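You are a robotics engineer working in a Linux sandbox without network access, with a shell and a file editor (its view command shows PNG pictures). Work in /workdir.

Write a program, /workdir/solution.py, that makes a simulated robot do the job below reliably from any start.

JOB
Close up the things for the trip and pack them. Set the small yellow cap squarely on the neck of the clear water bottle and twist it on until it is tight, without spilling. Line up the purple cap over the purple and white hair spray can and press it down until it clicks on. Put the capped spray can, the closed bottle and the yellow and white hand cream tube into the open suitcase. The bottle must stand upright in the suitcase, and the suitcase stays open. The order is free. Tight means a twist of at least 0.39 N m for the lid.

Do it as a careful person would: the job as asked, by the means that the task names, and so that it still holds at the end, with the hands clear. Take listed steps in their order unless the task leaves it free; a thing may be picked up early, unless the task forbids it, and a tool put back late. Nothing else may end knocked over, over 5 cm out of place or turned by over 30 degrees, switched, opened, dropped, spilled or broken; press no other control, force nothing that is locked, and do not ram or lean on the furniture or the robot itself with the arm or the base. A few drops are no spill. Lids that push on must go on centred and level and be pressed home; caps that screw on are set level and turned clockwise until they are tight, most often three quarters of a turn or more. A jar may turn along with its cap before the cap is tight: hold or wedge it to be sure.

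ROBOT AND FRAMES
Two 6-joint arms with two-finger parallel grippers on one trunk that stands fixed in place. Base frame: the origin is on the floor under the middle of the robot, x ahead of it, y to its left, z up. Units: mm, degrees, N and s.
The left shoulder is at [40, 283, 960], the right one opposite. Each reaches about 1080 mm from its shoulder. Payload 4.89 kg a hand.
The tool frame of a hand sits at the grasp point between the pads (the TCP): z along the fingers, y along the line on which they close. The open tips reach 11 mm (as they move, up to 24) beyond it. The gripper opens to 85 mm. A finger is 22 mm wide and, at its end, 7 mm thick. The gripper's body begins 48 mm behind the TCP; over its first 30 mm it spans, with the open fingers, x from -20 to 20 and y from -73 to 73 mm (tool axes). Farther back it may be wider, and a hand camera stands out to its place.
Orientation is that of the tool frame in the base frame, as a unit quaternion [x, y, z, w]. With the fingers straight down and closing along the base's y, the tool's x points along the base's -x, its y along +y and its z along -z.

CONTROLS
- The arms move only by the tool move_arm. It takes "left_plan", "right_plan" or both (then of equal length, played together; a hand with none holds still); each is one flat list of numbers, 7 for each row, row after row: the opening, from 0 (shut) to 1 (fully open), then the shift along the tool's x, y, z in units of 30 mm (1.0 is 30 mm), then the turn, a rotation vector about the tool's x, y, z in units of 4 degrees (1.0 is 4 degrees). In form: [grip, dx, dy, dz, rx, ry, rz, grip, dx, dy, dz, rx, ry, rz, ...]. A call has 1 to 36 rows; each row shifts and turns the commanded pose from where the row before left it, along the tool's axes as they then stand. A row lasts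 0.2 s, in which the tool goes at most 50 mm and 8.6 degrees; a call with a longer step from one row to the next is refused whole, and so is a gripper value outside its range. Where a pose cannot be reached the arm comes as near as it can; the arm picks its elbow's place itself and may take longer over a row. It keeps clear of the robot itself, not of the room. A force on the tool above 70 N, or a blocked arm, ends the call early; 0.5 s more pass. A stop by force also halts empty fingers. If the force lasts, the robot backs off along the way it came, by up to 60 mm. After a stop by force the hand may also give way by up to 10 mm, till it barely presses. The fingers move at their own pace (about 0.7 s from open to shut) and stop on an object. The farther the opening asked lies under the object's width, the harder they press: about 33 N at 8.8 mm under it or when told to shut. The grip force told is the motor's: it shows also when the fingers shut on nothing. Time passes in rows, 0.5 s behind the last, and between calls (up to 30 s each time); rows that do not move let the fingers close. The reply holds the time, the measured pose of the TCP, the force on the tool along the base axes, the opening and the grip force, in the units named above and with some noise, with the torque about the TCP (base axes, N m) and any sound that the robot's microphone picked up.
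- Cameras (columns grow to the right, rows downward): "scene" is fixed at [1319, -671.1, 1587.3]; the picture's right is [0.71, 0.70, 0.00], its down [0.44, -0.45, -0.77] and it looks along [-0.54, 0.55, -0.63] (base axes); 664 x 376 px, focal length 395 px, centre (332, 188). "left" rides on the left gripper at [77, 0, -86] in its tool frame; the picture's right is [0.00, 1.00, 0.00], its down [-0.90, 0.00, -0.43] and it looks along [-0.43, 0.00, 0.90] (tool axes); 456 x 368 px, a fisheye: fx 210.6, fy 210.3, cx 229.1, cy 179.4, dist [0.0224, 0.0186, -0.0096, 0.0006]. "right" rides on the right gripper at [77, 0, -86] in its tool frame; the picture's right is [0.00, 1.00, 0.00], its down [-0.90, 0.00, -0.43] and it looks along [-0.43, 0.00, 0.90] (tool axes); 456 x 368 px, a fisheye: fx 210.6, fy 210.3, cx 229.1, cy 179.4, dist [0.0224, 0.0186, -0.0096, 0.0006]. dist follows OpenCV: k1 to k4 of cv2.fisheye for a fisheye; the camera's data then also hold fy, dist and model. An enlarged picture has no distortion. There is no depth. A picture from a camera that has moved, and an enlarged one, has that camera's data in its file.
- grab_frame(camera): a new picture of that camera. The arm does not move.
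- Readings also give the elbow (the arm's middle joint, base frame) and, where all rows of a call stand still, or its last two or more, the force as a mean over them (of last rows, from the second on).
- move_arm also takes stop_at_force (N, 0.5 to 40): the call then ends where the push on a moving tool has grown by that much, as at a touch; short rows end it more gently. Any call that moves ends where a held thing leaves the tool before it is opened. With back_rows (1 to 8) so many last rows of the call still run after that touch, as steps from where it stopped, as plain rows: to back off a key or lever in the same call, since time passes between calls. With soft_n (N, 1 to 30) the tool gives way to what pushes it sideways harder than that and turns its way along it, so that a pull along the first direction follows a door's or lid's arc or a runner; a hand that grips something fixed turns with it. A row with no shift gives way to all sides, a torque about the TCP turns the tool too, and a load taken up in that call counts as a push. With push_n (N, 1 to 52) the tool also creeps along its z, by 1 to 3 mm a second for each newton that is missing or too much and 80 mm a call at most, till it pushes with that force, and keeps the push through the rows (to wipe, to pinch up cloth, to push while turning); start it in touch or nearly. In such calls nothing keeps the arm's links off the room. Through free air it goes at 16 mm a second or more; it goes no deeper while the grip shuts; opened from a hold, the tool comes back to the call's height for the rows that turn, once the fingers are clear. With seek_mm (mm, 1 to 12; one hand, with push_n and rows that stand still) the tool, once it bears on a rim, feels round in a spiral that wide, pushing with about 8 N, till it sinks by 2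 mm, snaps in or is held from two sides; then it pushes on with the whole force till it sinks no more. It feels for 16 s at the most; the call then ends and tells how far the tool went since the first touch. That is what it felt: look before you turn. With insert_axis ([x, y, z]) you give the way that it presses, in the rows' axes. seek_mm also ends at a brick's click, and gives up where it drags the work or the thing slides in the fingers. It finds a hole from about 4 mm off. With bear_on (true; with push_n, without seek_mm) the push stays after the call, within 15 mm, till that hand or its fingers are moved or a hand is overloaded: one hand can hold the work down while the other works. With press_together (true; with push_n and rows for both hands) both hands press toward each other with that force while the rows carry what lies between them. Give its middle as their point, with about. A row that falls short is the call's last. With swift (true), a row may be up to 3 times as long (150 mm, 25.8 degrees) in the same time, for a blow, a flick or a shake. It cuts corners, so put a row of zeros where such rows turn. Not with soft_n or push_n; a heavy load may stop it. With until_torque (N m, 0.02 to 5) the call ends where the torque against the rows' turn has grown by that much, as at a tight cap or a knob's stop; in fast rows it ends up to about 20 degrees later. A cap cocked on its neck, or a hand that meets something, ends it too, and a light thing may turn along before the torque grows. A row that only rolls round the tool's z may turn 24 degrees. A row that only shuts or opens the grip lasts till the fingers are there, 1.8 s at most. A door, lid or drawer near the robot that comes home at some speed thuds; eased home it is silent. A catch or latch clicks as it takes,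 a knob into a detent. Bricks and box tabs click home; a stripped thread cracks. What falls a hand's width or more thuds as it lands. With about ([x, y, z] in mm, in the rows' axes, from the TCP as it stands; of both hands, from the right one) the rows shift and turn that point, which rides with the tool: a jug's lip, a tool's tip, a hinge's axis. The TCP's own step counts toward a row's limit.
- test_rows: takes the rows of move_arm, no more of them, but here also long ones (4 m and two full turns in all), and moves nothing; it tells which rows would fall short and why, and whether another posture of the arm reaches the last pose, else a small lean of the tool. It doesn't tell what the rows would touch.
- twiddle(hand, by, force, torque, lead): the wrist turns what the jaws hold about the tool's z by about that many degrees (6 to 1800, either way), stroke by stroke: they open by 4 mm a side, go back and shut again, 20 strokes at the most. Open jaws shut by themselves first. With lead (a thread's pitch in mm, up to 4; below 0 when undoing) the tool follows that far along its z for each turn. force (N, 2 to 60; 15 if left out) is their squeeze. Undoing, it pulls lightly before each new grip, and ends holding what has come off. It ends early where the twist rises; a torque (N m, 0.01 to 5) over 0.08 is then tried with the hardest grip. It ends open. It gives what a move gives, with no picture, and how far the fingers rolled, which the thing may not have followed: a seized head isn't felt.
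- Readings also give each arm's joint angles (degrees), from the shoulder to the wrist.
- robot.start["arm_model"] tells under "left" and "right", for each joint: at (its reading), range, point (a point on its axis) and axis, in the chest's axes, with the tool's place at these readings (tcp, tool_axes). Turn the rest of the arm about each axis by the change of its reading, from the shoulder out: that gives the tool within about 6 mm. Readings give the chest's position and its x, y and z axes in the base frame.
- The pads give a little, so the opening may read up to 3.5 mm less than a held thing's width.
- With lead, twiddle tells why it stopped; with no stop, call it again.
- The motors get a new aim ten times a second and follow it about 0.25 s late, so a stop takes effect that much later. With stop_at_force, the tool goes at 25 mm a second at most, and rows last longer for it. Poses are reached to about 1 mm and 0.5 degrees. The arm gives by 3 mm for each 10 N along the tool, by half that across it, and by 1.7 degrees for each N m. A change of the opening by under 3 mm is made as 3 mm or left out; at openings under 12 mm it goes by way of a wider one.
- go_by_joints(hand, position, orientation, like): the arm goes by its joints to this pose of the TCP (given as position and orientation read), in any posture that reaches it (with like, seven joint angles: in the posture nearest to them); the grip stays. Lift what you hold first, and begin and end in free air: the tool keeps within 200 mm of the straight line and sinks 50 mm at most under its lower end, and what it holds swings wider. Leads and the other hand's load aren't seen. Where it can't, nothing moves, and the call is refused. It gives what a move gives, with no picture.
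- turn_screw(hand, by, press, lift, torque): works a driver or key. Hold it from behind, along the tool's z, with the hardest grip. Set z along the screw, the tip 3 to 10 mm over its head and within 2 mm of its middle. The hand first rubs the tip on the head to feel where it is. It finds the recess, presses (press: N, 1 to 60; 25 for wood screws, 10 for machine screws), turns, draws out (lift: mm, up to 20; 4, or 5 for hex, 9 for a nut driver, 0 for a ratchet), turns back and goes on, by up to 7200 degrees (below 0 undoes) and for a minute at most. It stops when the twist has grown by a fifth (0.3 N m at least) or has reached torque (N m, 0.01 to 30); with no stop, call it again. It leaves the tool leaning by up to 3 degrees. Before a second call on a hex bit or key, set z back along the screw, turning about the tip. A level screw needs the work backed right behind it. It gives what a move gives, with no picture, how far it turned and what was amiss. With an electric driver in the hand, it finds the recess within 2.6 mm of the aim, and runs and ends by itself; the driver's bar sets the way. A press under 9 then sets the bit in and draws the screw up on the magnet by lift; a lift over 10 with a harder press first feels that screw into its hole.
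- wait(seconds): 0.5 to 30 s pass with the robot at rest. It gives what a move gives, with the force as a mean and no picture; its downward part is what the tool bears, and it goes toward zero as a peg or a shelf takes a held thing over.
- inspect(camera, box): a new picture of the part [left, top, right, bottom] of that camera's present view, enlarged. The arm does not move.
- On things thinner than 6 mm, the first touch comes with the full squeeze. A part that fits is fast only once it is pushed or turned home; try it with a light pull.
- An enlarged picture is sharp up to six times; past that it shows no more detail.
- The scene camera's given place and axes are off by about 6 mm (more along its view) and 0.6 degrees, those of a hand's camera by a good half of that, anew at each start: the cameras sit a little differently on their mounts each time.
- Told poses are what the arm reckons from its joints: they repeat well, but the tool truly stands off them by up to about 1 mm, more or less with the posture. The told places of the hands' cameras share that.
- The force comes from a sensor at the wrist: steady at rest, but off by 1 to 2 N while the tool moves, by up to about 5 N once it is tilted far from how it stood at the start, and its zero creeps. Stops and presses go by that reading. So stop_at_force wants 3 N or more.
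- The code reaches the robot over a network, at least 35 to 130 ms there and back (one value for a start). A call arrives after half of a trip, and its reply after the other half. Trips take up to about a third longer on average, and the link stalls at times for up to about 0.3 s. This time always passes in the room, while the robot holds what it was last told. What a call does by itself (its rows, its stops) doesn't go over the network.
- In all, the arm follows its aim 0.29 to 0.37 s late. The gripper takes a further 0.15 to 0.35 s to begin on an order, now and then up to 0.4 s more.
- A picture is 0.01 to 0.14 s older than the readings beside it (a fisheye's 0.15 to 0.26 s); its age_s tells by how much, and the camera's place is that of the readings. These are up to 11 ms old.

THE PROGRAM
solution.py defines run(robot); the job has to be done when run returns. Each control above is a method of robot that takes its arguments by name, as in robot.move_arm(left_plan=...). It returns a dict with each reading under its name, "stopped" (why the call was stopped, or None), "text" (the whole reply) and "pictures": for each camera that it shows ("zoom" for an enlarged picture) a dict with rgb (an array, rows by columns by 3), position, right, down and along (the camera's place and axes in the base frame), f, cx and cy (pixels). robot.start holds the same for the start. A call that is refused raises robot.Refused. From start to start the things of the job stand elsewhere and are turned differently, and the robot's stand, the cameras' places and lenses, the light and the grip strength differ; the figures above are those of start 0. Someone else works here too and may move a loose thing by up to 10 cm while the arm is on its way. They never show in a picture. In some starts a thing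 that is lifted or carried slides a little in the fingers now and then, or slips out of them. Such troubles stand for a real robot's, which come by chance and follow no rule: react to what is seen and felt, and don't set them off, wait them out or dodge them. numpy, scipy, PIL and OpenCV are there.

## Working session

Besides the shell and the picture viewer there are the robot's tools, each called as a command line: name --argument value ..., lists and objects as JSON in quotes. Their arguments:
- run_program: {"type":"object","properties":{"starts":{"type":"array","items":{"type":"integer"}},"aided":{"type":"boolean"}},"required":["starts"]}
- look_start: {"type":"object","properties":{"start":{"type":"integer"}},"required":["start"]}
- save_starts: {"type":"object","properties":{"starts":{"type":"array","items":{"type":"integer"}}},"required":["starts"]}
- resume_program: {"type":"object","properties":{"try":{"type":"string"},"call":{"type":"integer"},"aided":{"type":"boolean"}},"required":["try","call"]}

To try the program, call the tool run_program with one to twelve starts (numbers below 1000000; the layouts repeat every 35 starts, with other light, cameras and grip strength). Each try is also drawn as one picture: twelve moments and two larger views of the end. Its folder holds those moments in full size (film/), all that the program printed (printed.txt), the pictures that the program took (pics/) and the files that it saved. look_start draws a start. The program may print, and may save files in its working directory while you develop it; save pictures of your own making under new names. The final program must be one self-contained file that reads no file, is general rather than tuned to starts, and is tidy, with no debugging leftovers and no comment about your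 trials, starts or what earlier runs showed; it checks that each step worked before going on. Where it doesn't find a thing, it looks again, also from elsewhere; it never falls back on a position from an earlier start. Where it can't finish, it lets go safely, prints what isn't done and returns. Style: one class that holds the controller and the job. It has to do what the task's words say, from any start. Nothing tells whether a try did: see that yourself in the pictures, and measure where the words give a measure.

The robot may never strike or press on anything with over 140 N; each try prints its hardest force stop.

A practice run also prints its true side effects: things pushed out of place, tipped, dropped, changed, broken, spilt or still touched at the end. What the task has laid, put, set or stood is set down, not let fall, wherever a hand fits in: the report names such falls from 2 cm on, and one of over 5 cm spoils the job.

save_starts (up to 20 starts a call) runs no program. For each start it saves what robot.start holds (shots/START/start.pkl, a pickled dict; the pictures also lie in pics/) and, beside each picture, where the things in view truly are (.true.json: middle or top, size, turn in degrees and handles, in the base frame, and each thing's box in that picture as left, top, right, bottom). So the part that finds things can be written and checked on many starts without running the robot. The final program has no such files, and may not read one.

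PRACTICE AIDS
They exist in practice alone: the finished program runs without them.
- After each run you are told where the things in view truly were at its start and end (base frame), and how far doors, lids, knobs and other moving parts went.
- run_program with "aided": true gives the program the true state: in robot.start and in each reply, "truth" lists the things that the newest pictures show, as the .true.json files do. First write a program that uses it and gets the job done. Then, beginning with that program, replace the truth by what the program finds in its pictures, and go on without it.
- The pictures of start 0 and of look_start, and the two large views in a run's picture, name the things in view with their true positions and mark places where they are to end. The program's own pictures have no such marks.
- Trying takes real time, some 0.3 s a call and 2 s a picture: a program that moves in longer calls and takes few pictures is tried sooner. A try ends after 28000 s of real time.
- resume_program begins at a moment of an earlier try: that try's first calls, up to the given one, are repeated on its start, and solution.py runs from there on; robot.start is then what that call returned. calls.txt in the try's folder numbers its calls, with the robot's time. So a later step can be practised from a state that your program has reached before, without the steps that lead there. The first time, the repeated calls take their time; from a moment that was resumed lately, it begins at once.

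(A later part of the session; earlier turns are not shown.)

View /workdir/view/a.png

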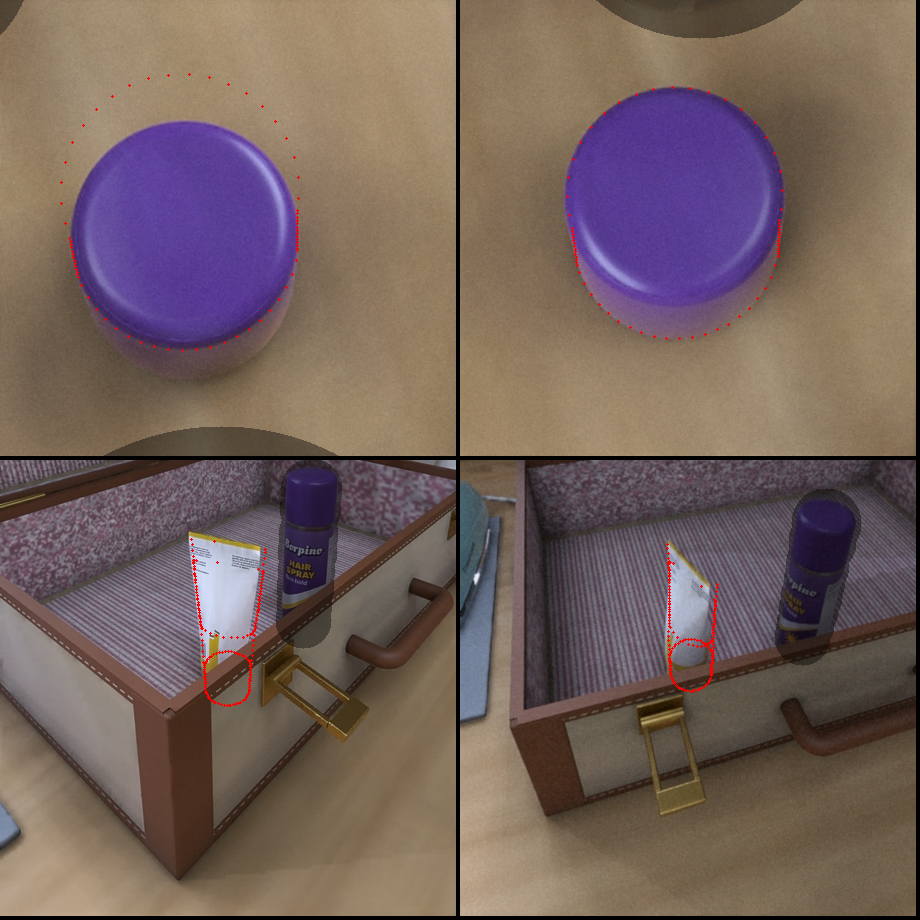

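```bash
cd /workdir; wc -l src/*; cat dev/build.sh; cat src/a_head* ; cat src/b_motion*
```

```text
  155 src/a_head.py
  356 src/b_motion.py
  485 src/c_vision.py
  492 src/d_skills.py
 1488 total
cd /workdir
case $1 in
aided) cat src/a_head.py src/b_motion.py src/c_vision.py src/d_skills.py dev/log.py dev/aided.py > solution.py;;
log) cat src/a_head.py src/b_motion.py src/c_vision.py src/d_skills.py dev/log.py dev/logrun.py > solution.py;;
final) cat src/a_head.py src/b_motion.py src/c_vision.py src/d_skills.py > solution.py;;
esac
python3 -m py_compile solution.py
"""Close the water bottle and the spray can, then pack them and the hand cream into the suitcase.

Lengths are in mm, angles in degrees, all in the base frame.  The jaws always close along a level
line, so a pose of a hand is five numbers: x, y, z, heading and tilt.  With tilt 0 the fingers point
straight down; a positive tilt swings their tips toward the heading.
"""
from collections import Counter
from functools import partial
from itertools import product
from types import SimpleNamespace as Record

import cv2
import numpy as np
from scipy.sparse.csgraph import dijkstra
from scipy.spatial.transform import Rotation

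SIDE = {"left": -1, "right": 1}
UP = np.array([0.0, 0.0, 1.0])
TABLE = 780.0          # height of the table's top
STAND_FRONT = 200.0    # hands and wrists stay ahead of the robot's own stand
MAST_RADIUS = 25.0     # the mast in the middle of that stand
WRIST_SWING = (8, 146)  # range of the wrist's middle joint that keeps the hand off its own arm
MARGIN = 10.0          # least gap between an arm and anything it is not meant to touch
OPEN = 85.0            # widest opening of the jaws
BACK_OFF = 80.0        # length of the straight way in to a grasp, and out of it
MOVED = 25.0           # a thing found further than this from its place has been moved
FAINT, PLAIN = 0.14, 0.22  # scores from which a thing counts as seen, and as seen beyond doubt
TIGHT = 0.44           # least twist that is taken for tight (N m); the job asks for 0.39

# The suitcase in its own frame: x from the hasps to the hinge, y along the hinge, z above the table.
CASE = Record(inner=np.array([159.0, 244.0]), outer=np.array([165.0, 250.0]), floor=6.0, rim=125.0,
              hinge=168.0, lid_length=333.0, lid_depth=42.0, lid_angle=102.0, strap=165.0)

COVERS = {"bottle": "lid", "can": "cap"}   # the small yellow cap is called the lid throughout
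BERTHS = {"bottle": -150.0, "can": 0.0, "tube": 150.0}   # preferred place in it, left of its middle

# Each thing as a stack of cylinders (from, to, radius) along its axis, measured from its foot.
# They are sought in this order, the most telling first.
SHAPES = {
    "cap": [(0, 43, 24)],
    "tube": [(0, 70, 21), (70, 140, 27)],
    "bottle": [(0, 140, 32), (140, 165, 28), (165, 190, 21), (190, 217, 16)],
    "can": [(0, 123, 24), (123, 166, 24)],
    "lid": [(0, 13, 16)],
}
# What else stands about, as rounded rods: colours, the ends (along, up) and the radius.
FIXTURES = {
    "iron": [("teal", (-105, 30), (-40, 38), 28), ("teal", (-20, 36), (90, 36), 50),
             ("white", (-55, 132), (105, 132), 21), ("white", (-72, 70), (-60, 125), 20)],
    "wash bag": [("pink", (-62, 48), (62, 48), 50)],
    "mister": [("white", (0, 30), (0, 110), 30), ("yellow", (0, 170), (-20, 180), 18),
               ("white", (-30, 208), (30, 208), 16)],
}
LID_ON_THREAD = 206.5  # height of the lid's lower edge on the bottle where the thread begins
NECK_TOP = 213.0
CAP_SEATED = 122.5     # height of the cap's lower edge on the can once it is home
BUTTON_TOP = 158.0

# Ways to take a thing: height of the pinch on its axis, how far the pinch lies beyond the TCP,
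# its width there, and the tilts of the hand while the thing is upright.  The best come first.
GRASPS = {
    "lid": [(7.5, 17, 32, (0,)), (12, 17, 32, (25, -25))],
    "cap": [(30, 13, 48, (0,)), (30, 11, 48, (30, -30, 45))],
    "closed bottle": [(208, 9, 32, (50, 40, 60, -50, 25, 0))],
    "bottle": [(92, 5, 64, (62, 72, 55))],
    "closed can": [(108, 10, 48, (55, 62)), (143, 10, 48, (50, 40, 60, -50, 25, 0))],
    "can": [(98, 10, 48, (55, 65, -55))],
    "tube": [(116, 10, 16, (50, 40, 60, -50, 25, 0))],
}
LYING_GRASPS = {
    "lid": [(6.5, 15, 32, (45, -45))],
    "cap": [(22, 10, 48, (50, -50))],
    "bottle": [(92, 5, 64, (62, -62, 72))],
    "can": [(85, 8, 48, (60, -60, 70))],
    "tube": [(60, 12, 42, (62, -62, 70))],
}

# Colours as a hue with its tolerance and a range of saturation, in the plane of log R/G and log B/G.
COLOURS = {
    "yellow": (-82, 17, 0.42, 9), "purple": (66, 22, 0.33, 9), "violet": (62, 24, 0.24, 1.3),
    "plum": (55, 33, 0.17, 1.2), "mauve": (47, 26, 0.09, 0.3), "pink": (31, 13, 0.25, 0.6),
    "green": (-145, 35, 0.2, 9), "teal": (163, 25, 0.17, 9), "brown": (-33, 17, 0.36, 1.2),
    "wood": (-58, 20, 0.13, 0.5), "white": (0, 360, -1, 0.13), "pale": (0, 360, -1, 0.17),
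}
# What the things look like, part by part: colours, weight, the share of the part that must have
# these colours, and its cross-sections from the lowest up, each as (height, half width, half thickness).
# A part without weight serves only to tell the thing from others.
LABEL = (60, 31.4, 31.4), (115, 31.4, 31.4)
CAN_BODY = (3, 23.4, 23.4), (116, 23.4, 23.4)
LOOKS = {
    "lid": [("yellow", 1, 0.3, (0, 16, 16), (10.5, 15.3, 15.3))],
    "cap": [("purple", 1, 0.4, (0, 24, 24), (38, 22.5, 22.5))],
    "bottle": [("white green", 3, 0.5, *LABEL), ("yellow", 1, 0.1, (197.5, 16, 16), (202, 16, 16))],
    "closed bottle": [("white green", 2, 0.5, *LABEL), ("yellow", 2, 0.3, (197.5, 16, 16), (216, 15.5, 15.5))],
    "can": [("plum pale", 3, 0.5, *CAN_BODY), ("violet", 0, 0.08, *CAN_BODY),
            ("white", 1, 0.4, (141, 12, 12), (158, 10.2, 10.2))],
    "closed can": [("plum pale", 2, 0.5, *CAN_BODY), ("purple", 3, 0.4, (122, 24, 24), (163, 22.5, 22.5))],
    "tube": [("yellow", 1, 0.35, (0, 19, 19), (24, 19.5, 19.5)),
             ("yellow white", 2, 0.5, (0, 19, 19), (24, 20, 20), (55, 22, 18), (90, 26, 11), (120, 29, 3), (139, 30, 1)),
             ("white", 1, 0.55, (65, 23, 16), (90, 26, 11), (120, 29, 3))],
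    "top of bottle": [("yellow", 1, 0, (200.5, 16, 16), (202, 16, 16))],
    "top of can": [("white", 2, 0, (138, 16, 16), (139, 16, 16)),
                   ("white", 1, 0.1, (141, 10.2, 10.2), (158, 10.2, 10.2))],
}


def wrap(angle):
    return (angle + 180.0) % 360.0 - 180.0


def unit(vector):
    return vector / (np.linalg.norm(vector, axis=-1, keepdims=True) + 1e-9)


def level(heading):
    """Level unit vectors at these headings."""
    angle = np.radians(heading)
    return np.stack([np.cos(angle), np.sin(angle), np.zeros_like(angle)], -1)


def bearing(vector):
    return np.degrees(np.arctan2(vector[..., 1], vector[..., 0]))


def tool_axes(poses):
    """The tool's x, y and z axes at these poses."""
    ahead, tilt = level(poses[..., 3]), np.radians(poses[..., 4:5])
    return (-np.cos(tilt) * ahead - np.sin(tilt) * UP, level(poses[..., 3] + 90.0),
            np.sin(tilt) * ahead - np.cos(tilt) * UP)


def shifted(poses, offset):
    moved = np.array(poses, float)
    moved[..., :3] += offset
    return moved


def backed_off(poses, distance=BACK_OFF):
    return shifted(poses, -distance * tool_axes(poses)[2])


def grid(*ranges):
    return np.stack(np.meshgrid(*ranges, indexing="ij"), -1).reshape(-1, len(ranges))


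def ramp(values, width):
    """A soft step from 0 to 1 round zero."""
    return np.clip(0.5 + values / width, 0, 1)


def tip_reach(width):
    """How far the finger tips reach beyond the TCP at this opening."""
    return np.interp(width, [0, 32, 48, 60, 85], [23.5, 23.2, 21.0, 18.7, 10.5])


class Packer:
    """Controller and job.  A step that goes wrong raises RuntimeError; the job then looks again."""

    def __init__(self, robot):
        self.robot = robot
        self.reading = robot.start
        self.random = np.random.default_rng(0)
        self.links = {hand: self.measure_links(hand) for hand in SIDE}
        self.cameras = {hand: self.measure_camera(hand) for hand in SIDE}
        self.pose = {hand: self.measured_pose(hand) for hand in SIDE}
        self.opening = {hand: OPEN for hand in SIDE}
        self.load = {hand: None for hand in SIDE}
        self.things = {}
        self.case = None
        self.rods = []
        self.bare_table = np.zeros((0, 3))
        self.covered = set()    # the bottle or the can, once its cap sits on it
        self.closed = set()     # and once that cap is tight or has clicked
        self.stowed = set()     # seen safe in the suitcase
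        self.alarms = []
        self.setbacks = 0
        self.margin = MARGIN
        self.berths = {}

    # ------------------------------------------------------------------ the arms and the room

    def measure_links(self, hand):
        model = self.robot.start["arm_model"][hand]
        points, axes = np.array(model["point"]), np.array(model["axis"])

        def apart(first, second):
            return np.linalg.norm(np.cross(points[second] - points[first], axes[second]))

        limits = np.delete(model["range"], 2, axis=0)
        limits[4] = WRIST_SWING
        return Record(base=points[0] + self.robot.start["chest position"], upper=apart(1, 3),
                      fore=apart(3, 4), wrist=apart(5, 6), offset=abs((points[5] - points[0]) @ axes[1]),
                      tool=abs((model["tcp"] - points[5]) @ axes[6]), limits=limits)

    def measured(self, hand):
        return (np.array(self.reading[hand + "_position"], float),
                Rotation.from_quat(self.reading[hand + "_orientation"]))

    def measured_pose(self, hand):
        position, rotation = self.measured(hand)
        _, y, z = rotation.as_matrix().T
        heading = self.unwound(hand, position, bearing(y) - 90.0)
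        return np.array([*position, heading, np.degrees(np.arctan2(z @ level(heading), -z[2]))])

    def facing(self, hand, positions):
        """Heading of the arm's own plane when its wrist is over these places."""
        links = self.links[hand]
        way = positions[..., :3] - links.base
        radius = np.maximum(np.hypot(way[..., 0], way[..., 1]), links.offset)
        return bearing(way) - SIDE[hand] * np.degrees(np.arcsin(links.offset / radius))

    def unwound(self, hand, positions, headings):
        """The same headings, written so that the wrist need not pass its stop between them."""
        facing = self.facing(hand, positions)
        return facing + wrap(headings - facing)

    def hand_balls(self, width):
        """Balls (x, y, z, radius) that fill the hand, in the tool frame; the first four are the pads."""
        half, tip = width / 2, tip_reach(width)
        finger = [(half + 3, tip - 11, 11), (half + 6, tip - 30, 12), (half + 12, tip - 50, 16),
                  (0.8 * half + 20, tip - 72, 20), (0.8 * half + 18, tip - 92, 20), (20, -70, 22)]
        balls = [(0, side * y, z, radius) for y, z, radius in finger for side in (-1, 1)]
        balls += [(0, 0, z, 42) for z in (-112, -145, -178, -210, -242, -266)]
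        return np.array(balls + [(80, 0, -95, 21), (55, 0, -112, 18), (-48, 0, -106, 23)], float)

    def posture(self, hand, poses, width):
        """Inverse kinematics: joint angles, room left to the limits, and balls that fill hand and arm."""
        links, side = self.links[hand], SIDE[hand]
        x, y, z = tool_axes(poses)
        wrist = poses[:, :3] - links.tool * z
        facing = self.facing(hand, wrist)
        ahead, inward = level(facing), side * level(facing + 90.0)
        stub = unit(np.cross(z, side * inward))
        way = wrist - links.wrist * stub - links.base
        out, high = (way * ahead).sum(-1), way[:, 2]
        reach = np.hypot(out, high)
        elbow = np.arccos(np.clip((reach ** 2 - links.upper ** 2 - links.fore ** 2)
                                  / (2 * links.upper * links.fore), -1, 1))
        shoulder = np.arctan2(out, high) - np.arctan2(links.fore * np.sin(elbow),
                                                      links.upper + links.fore * np.cos(elbow))
        pitch = shoulder + elbow + np.arctan2(stub[:, 2], (stub * ahead).sum(-1))
        swing = np.arccos((z * inward).sum(-1))
        roll = side * np.arctan2((np.cross(x, stub) * z).sum(-1), -(stub * x).sum(-1))
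        joints = np.column_stack([side * facing, np.degrees([shoulder, elbow, pitch, swing, roll]).T])
        room = np.minimum(joints - links.limits[:, 0], links.limits[:, 1] - joints).min(1) * 2
        room = np.minimum(room, links.upper + links.fore + 3 - reach)

        knee = links.base + links.upper * (np.sin(shoulder)[:, None] * ahead + np.cos(shoulder)[:, None] * UP)
        end = links.base + out[:, None] * ahead + high[:, None] * UP
        arm = [(end + links.offset * inward + k * stub, 46) for k in (-20, 20, 55)]
        arm += [(end + k * inward, 47) for k in (-20, 25, 75)]
        arm += [(knee + k * (end - knee), 46) for k in np.linspace(0.14, 0.86, 6)]
        arm += [(knee + k * inward, 62) for k in (0, 75, 150)]
        arm += [(links.base + k * (knee - links.base) + 138 * inward, 58) for k in np.linspace(0, 0.85, 6)]
        balls = self.hand_balls(width)
        centres = np.concatenate([self.carried(poses, balls), np.stack([c for c, _ in arm], 1)], 1)
        return joints, room, centres, np.r_[balls[:, 3], [radius for _, radius in arm]]

    def carried(self, poses, points):
        """Where points of the tool frame are at these poses."""
        return poses[:, None, :3] + points[:, :3] @ np.stack(tool_axes(poses), 1)

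    def case_axes(self):
        return np.array([level(self.case.yaw), level(self.case.yaw + 90.0), UP])

    def lid_axes(self):
        """Outward, along the hinge and up the suitcase's lid, in the suitcase's frame."""
        return Rotation.from_euler("y", CASE.lid_angle - 90.0, degrees=True).as_matrix().T

    def to_case(self, points):
        return (points - self.case.centre) @ self.case_axes().T

    def over_case(self, points, spare=0.0):
        return (np.abs(self.to_case(points)[..., :2]) < CASE.inner + spare).all(-1)

    def length(self, thing):
        return SHAPES[thing.name][-1][1]

    def radius(self, thing):
        return max(radius for _, _, radius in SHAPES[thing.name])

    def middle(self, thing):
        return thing.foot + thing.axis * self.length(thing) / 2

    def upright(self, thing):
        return thing.axis[2] > 0.9

    def balls(self, name, foot, axis):
        """Balls (x, y, z, radius) that fill a thing."""
        return np.array([(*(foot + height * axis), 1.1 * radius) for low, high, radius in SHAPES[name]
                         for height in np.arange(low + min(radius, high - low) / 2, high, 0.8 * radius)])

    def gap_to_case(self, points):
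        def box(local, centre, half):
            over = np.abs(local - centre) - half
            return np.linalg.norm(np.maximum(over, 0), axis=-1) + np.minimum(over.max(-1), 0)

        local = self.to_case(points)
        (deep, wide), rim = CASE.outer, CASE.rim / 2
        lid = np.array([CASE.lid_depth / 2, 0, CASE.lid_length / 2])
        mirrored = np.abs(local)
        return np.min([box(mirrored, (deep - 3, 0, rim), (4, wide, rim)),
                       box(mirrored, (0, wide - 3, rim), (deep, 4, rim)),
                       box(local, (-deep - 28, 160, 95), (30, 20, 14)),
                       box(local, (-deep - 28, -160, 95), (30, 20, 14)),
                       box(local, (-deep - 22, 0, 60), (24, 72, 14)),
                       box((local - (CASE.hinge, 0, CASE.rim)) @ self.lid_axes().T, lid, lid + (5, wide, 12))], 0)

    def gap_to_thing(self, points, thing):
        way = points - thing.foot
        along = way @ thing.axis
        aside = np.linalg.norm(way - along[..., None] * thing.axis, axis=-1)
        return np.min([np.hypot(np.maximum(aside - radius, 0),
                                np.maximum(np.maximum(low - along, along - high), 0))
                       for low, high, radius in SHAPES[thing.name]], 0)

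    def obstacles(self, *but):
        held = [load.name for load in self.load.values() if load]
        return [thing for name, thing in self.things.items() if name not in held and name not in but]

    def gap_to_room(self, points, *but):
        gaps = [self.gap_to_thing(points, thing) for thing in self.obstacles(*but)]
        for start, end, radius in self.rods:
            share = np.clip((points - start) @ (end - start) / np.sum((end - start) ** 2), 0, 1)
            gaps.append(np.linalg.norm(points - start - share[..., None] * (end - start), axis=-1) - radius)
        if self.case:
            gaps.append(self.gap_to_case(points))
        return np.min(gaps, 0) if gaps else np.full(points.shape[:-1], np.inf)

    def clearance(self, hand, poses, width, load=None, target=None, other=None):
        """Least gap at each pose, to the room, the robot itself and the limits of the joints.

        The pads may touch the thing named by target; other is the other hand's (pose, opening).
        """
        poses = np.atleast_2d(poses)
        _, room, centres, radii = self.posture(hand, poses, width)
        in_hand = len(self.hand_balls(width))
        over_table = centres[..., 2] - TABLE - radii
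        gaps = [room, over_table[:, 4:].min(1), over_table[:, :4].min(1) + 40,
                centres[:, :in_hand + 6, 0].min(1) - STAND_FRONT,
                (np.hypot(centres[..., 0], centres[..., 1]) - radii).min(1) - MAST_RADIUS]
        own = np.linalg.norm(centres[:, :in_hand, None] - centres[:, None, in_hand + 6:], axis=-1)
        gaps.append((own - radii[:in_hand, None] - radii[in_hand + 6:]).min((1, 2)))
        if target in self.things and not load:
            gaps.append((self.gap_to_thing(centres[:, 4:in_hand], self.things[target])
                         - radii[4:in_hand]).min(1) * 3 + MARGIN + 3)
        if load:
            centres = np.concatenate([centres, self.carried(poses, load.balls)], 1)
            radii = np.r_[radii, load.balls[:, 3]]
        gaps.append((self.gap_to_room(centres, target, load and load.name) - radii).min(1))
        mate = self.mate(hand)
        pose, opening = other or (self.pose[mate], self.gape(mate))
        _, _, theirs, their_radii = self.posture(mate, pose[None], opening)
        squares = (centres ** 2).sum(-1)[..., None] + (theirs[0] ** 2).sum(-1) - 2 * centres @ theirs[0].T
        gaps.append((np.sqrt(np.maximum(squares, 0)) - radii[:, None] - their_radii).min((1, 2)) - MARGIN)
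        return np.min(gaps, 0)

    def gape(self, hand):
        """How far the jaws stand apart."""
        return self.load[hand].grasp.width if self.load[hand] else self.opening[hand]

    def mate(self, hand):
        return "left" if hand == "right" else "right"

    # ------------------------------------------------------------------ moving

    def between(self, start, goal):
        change = goal - start
        count = 2 + int(max(np.linalg.norm(change[:3]) / 15, np.abs(change[3:]).max() / 6))
        return np.linspace(start, goal, count)

    def route(self, hand, start, goal, width, load=None, via=()):
        """Corner poses of a free way from start to goal, or None.  Empty hands keep high."""
        nodes = [start, goal, *via]
        for end in (start, goal):
            toward_base = unit((self.links[hand].base - end[:3]) * (1, 1, 0))
            for rise in (40, 90, 140, 200, 270, 350):
                nodes += [shifted(end, rise * UP + back * toward_base) for back in (0, 70, 180)]
        for share in self.random.uniform(0, 1, 70):
            node = shifted(start + share * (goal - start), self.random.uniform((-220, -220, 0), (90, 220, 260)))
            node[3] += self.random.uniform(-30, 30)
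            nodes.append(node)
        nodes = np.array(nodes)
        gaps = self.clearance(hand, nodes, width, load)
        if gaps[1] < 0:
            return None
        usable = np.r_[True, True, gaps[2:] >= self.margin - 2]
        nodes, gaps = nodes[usable], gaps[usable]

        change = nodes[:, None] - nodes
        across = np.hypot(change[..., 0], change[..., 1]) + 1.5 * np.abs(change[..., 3:]).sum(-1)
        low = np.clip((TABLE + 270 - np.minimum(nodes[:, None, 2], nodes[:, 2])) / 50, 0, 3)
        cost = np.hypot(across * (1 + (0 if load else low)), change[..., 2]) + 25
        tight = np.maximum(30 - gaps, 0)
        cost += 6.0 * (tight[:, None] + tight)
        checked, found = set(), None
        for _ in range(250):
            lengths, following = dijkstra(cost, indices=1, return_predecessors=True)
            if not np.isfinite(lengths[0]):
                break
            path = [0]
            while path[-1] != 1:
                path.append(following[path[-1]])
            for a, b in zip(path, path[1:]):
                if (a, b) not in checked:
                    checked |= {(a, b), (b, a)}
                    poses = self.between(nodes[a], nodes[b])
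                    along = self.clearance(hand, poses, width, load)
                    jump = np.abs(np.diff(self.posture(hand, poses, width)[0], axis=0)).max()
                    free = along.min() >= min(self.margin, gaps[a] - 2, gaps[b] - 2) and jump < 40
                    cost[a, b] = cost[b, a] = cost[a, b] + (3 * np.maximum(30 - along, 0).sum() if free else np.inf)
            length = cost[path[:-1], path[1:]].sum()
            if length < (found[0] if found else np.inf):
                found = length, nodes[path[1:]]
            if found and found[0] < 1.15 * lengths[0]:
                break
        return found[1] if found else None

    def send(self, hand, rows, **options):
        """Play rows of (shift in mm, turn in degrees); tells why the arm stopped early, if it did."""
        heard = ""
        for first in range(0, len(rows), 36):
            plan = [float(value) for row in rows[first:first + 36]
                    for value in (self.opening[hand] / OPEN, *np.divide(row, (30, 30, 30, 4, 4, 4)))]
            self.reading = self.robot.move_arm(**{hand + "_plan": plan}, **options)
            heard += self.reading["text"]
            if self.reading["stopped"]:
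                break
        for moved in (SIDE if self.reading["stopped"] else [hand]):
            self.pose[moved] = self.measured_pose(moved)
        return Record(stopped=self.reading["stopped"], text=heard)

    def rows_through(self, hand, poses):
        position, rotation = self.measured(hand)
        rows = []
        for pose in poses:
            following = Rotation.from_matrix(np.column_stack(tool_axes(pose)))
            rows.append([*rotation.inv().apply(pose[:3] - position),
                         *(rotation.inv() * following).as_rotvec(degrees=True)])
            position, rotation = pose[:3], following
        return rows

    def move(self, hand, corners, pace=None):
        """Go through these poses in straight lines, easing in and out of each; pace is in mm a row."""
        pace = pace or (26 if self.load[hand] else 44)
        poses, start = [], self.pose[hand]
        for goal in np.atleast_2d(corners):
            change = goal - start
            rolling = abs(start[4]) + abs(goal[4]) < 1 and np.linalg.norm(change[:3]) < 2
            rows = max(np.linalg.norm(change[:3]) / pace, np.hypot(*change[3:]) / (18 if rolling else 7))
            easing = 4 if self.load[hand] else 2
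            count = int(np.ceil(rows + min(easing - 1, rows)))
            steps = np.minimum(np.minimum(np.arange(count) + 1, count - np.arange(count)), easing)
            if rolling and abs(change[3]) > 8:
                start, change = np.r_[goal[:3], start[3], goal[4]], change * (0, 0, 0, 1, 0)
                poses.append(start)
            poses += list(start + np.cumsum(steps)[:, None] / steps.sum() * change)
            start = goal
        stopped = self.send(hand, self.rows_through(hand, poses)).stopped
        if stopped:
            raise RuntimeError(f"the {hand} arm stopped: {stopped}")
        if np.abs(self.pose[hand] - start).max() > 3.5:
            self.send(hand, self.rows_through(hand, np.linspace(self.pose[hand], start, 4)[1:]), stop_at_force=15)
        if np.abs(self.pose[hand] - start).max() > 4:
            raise RuntimeError(f"the {hand} arm fell short")
        self.pose[hand] = np.array(start)

    def travel(self, hand, goal, via=()):
        for _ in range(8):
            corners = self.route(hand, self.pose[hand], goal, self.gape(hand), self.load[hand], via)
            if corners is not None:
                return self.move(hand, corners)
        raise RuntimeError(f"no free way for the {hand} arm")

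    def settle(self, hand, goal):
        """Come to a pose within a fraction of a millimetre."""
        self.move(hand, goal, pace=15)
        for _ in range(3):
            if np.linalg.norm(self.measured(hand)[0] - goal[:3]) < 0.45:
                break
            self.move(hand, goal)

    def lower(self, hand, distance, force=4.0, pace=2.0):
        """Go straight down until something bears; tells whether something did."""
        count = int(np.ceil(distance / pace))
        step = self.measured(hand)[1].inv().apply(-UP * distance / count)
        result = self.send(hand, [[*step, 0, 0, 0]] * count, stop_at_force=force)
        if result.stopped and "as much as was asked" not in result.stopped:
            raise RuntimeError(f"the {hand} arm stopped: {result.stopped}")
        return result

    def set_jaws(self, hand, width):
        """Ask for an opening; tells the opening reached."""
        pose = self.pose[hand]
        self.opening[hand] = float(np.clip(width, 0, OPEN))
        self.send(hand, [[0] * 6])
        self.pose[hand] = pose
        return self.reading[hand + "_gripper_width"]

    def rest_pose(self, hand):
        return np.array([490.0, -SIDE[hand] * 400.0, TABLE + 420, SIDE[hand] * 22.0, 28.0])

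    def lookout(self, hand):
        return np.array([590.0, -SIDE[hand] * 170.0, TABLE + 550, 0.0, 22.0])

    def go_to(self, hand, goal):
        if np.abs(self.pose[hand] - goal).max() > 5:
            self.travel(hand, goal)

    def rest(self, hand):
        self.go_to(hand, self.rest_pose(hand))
```

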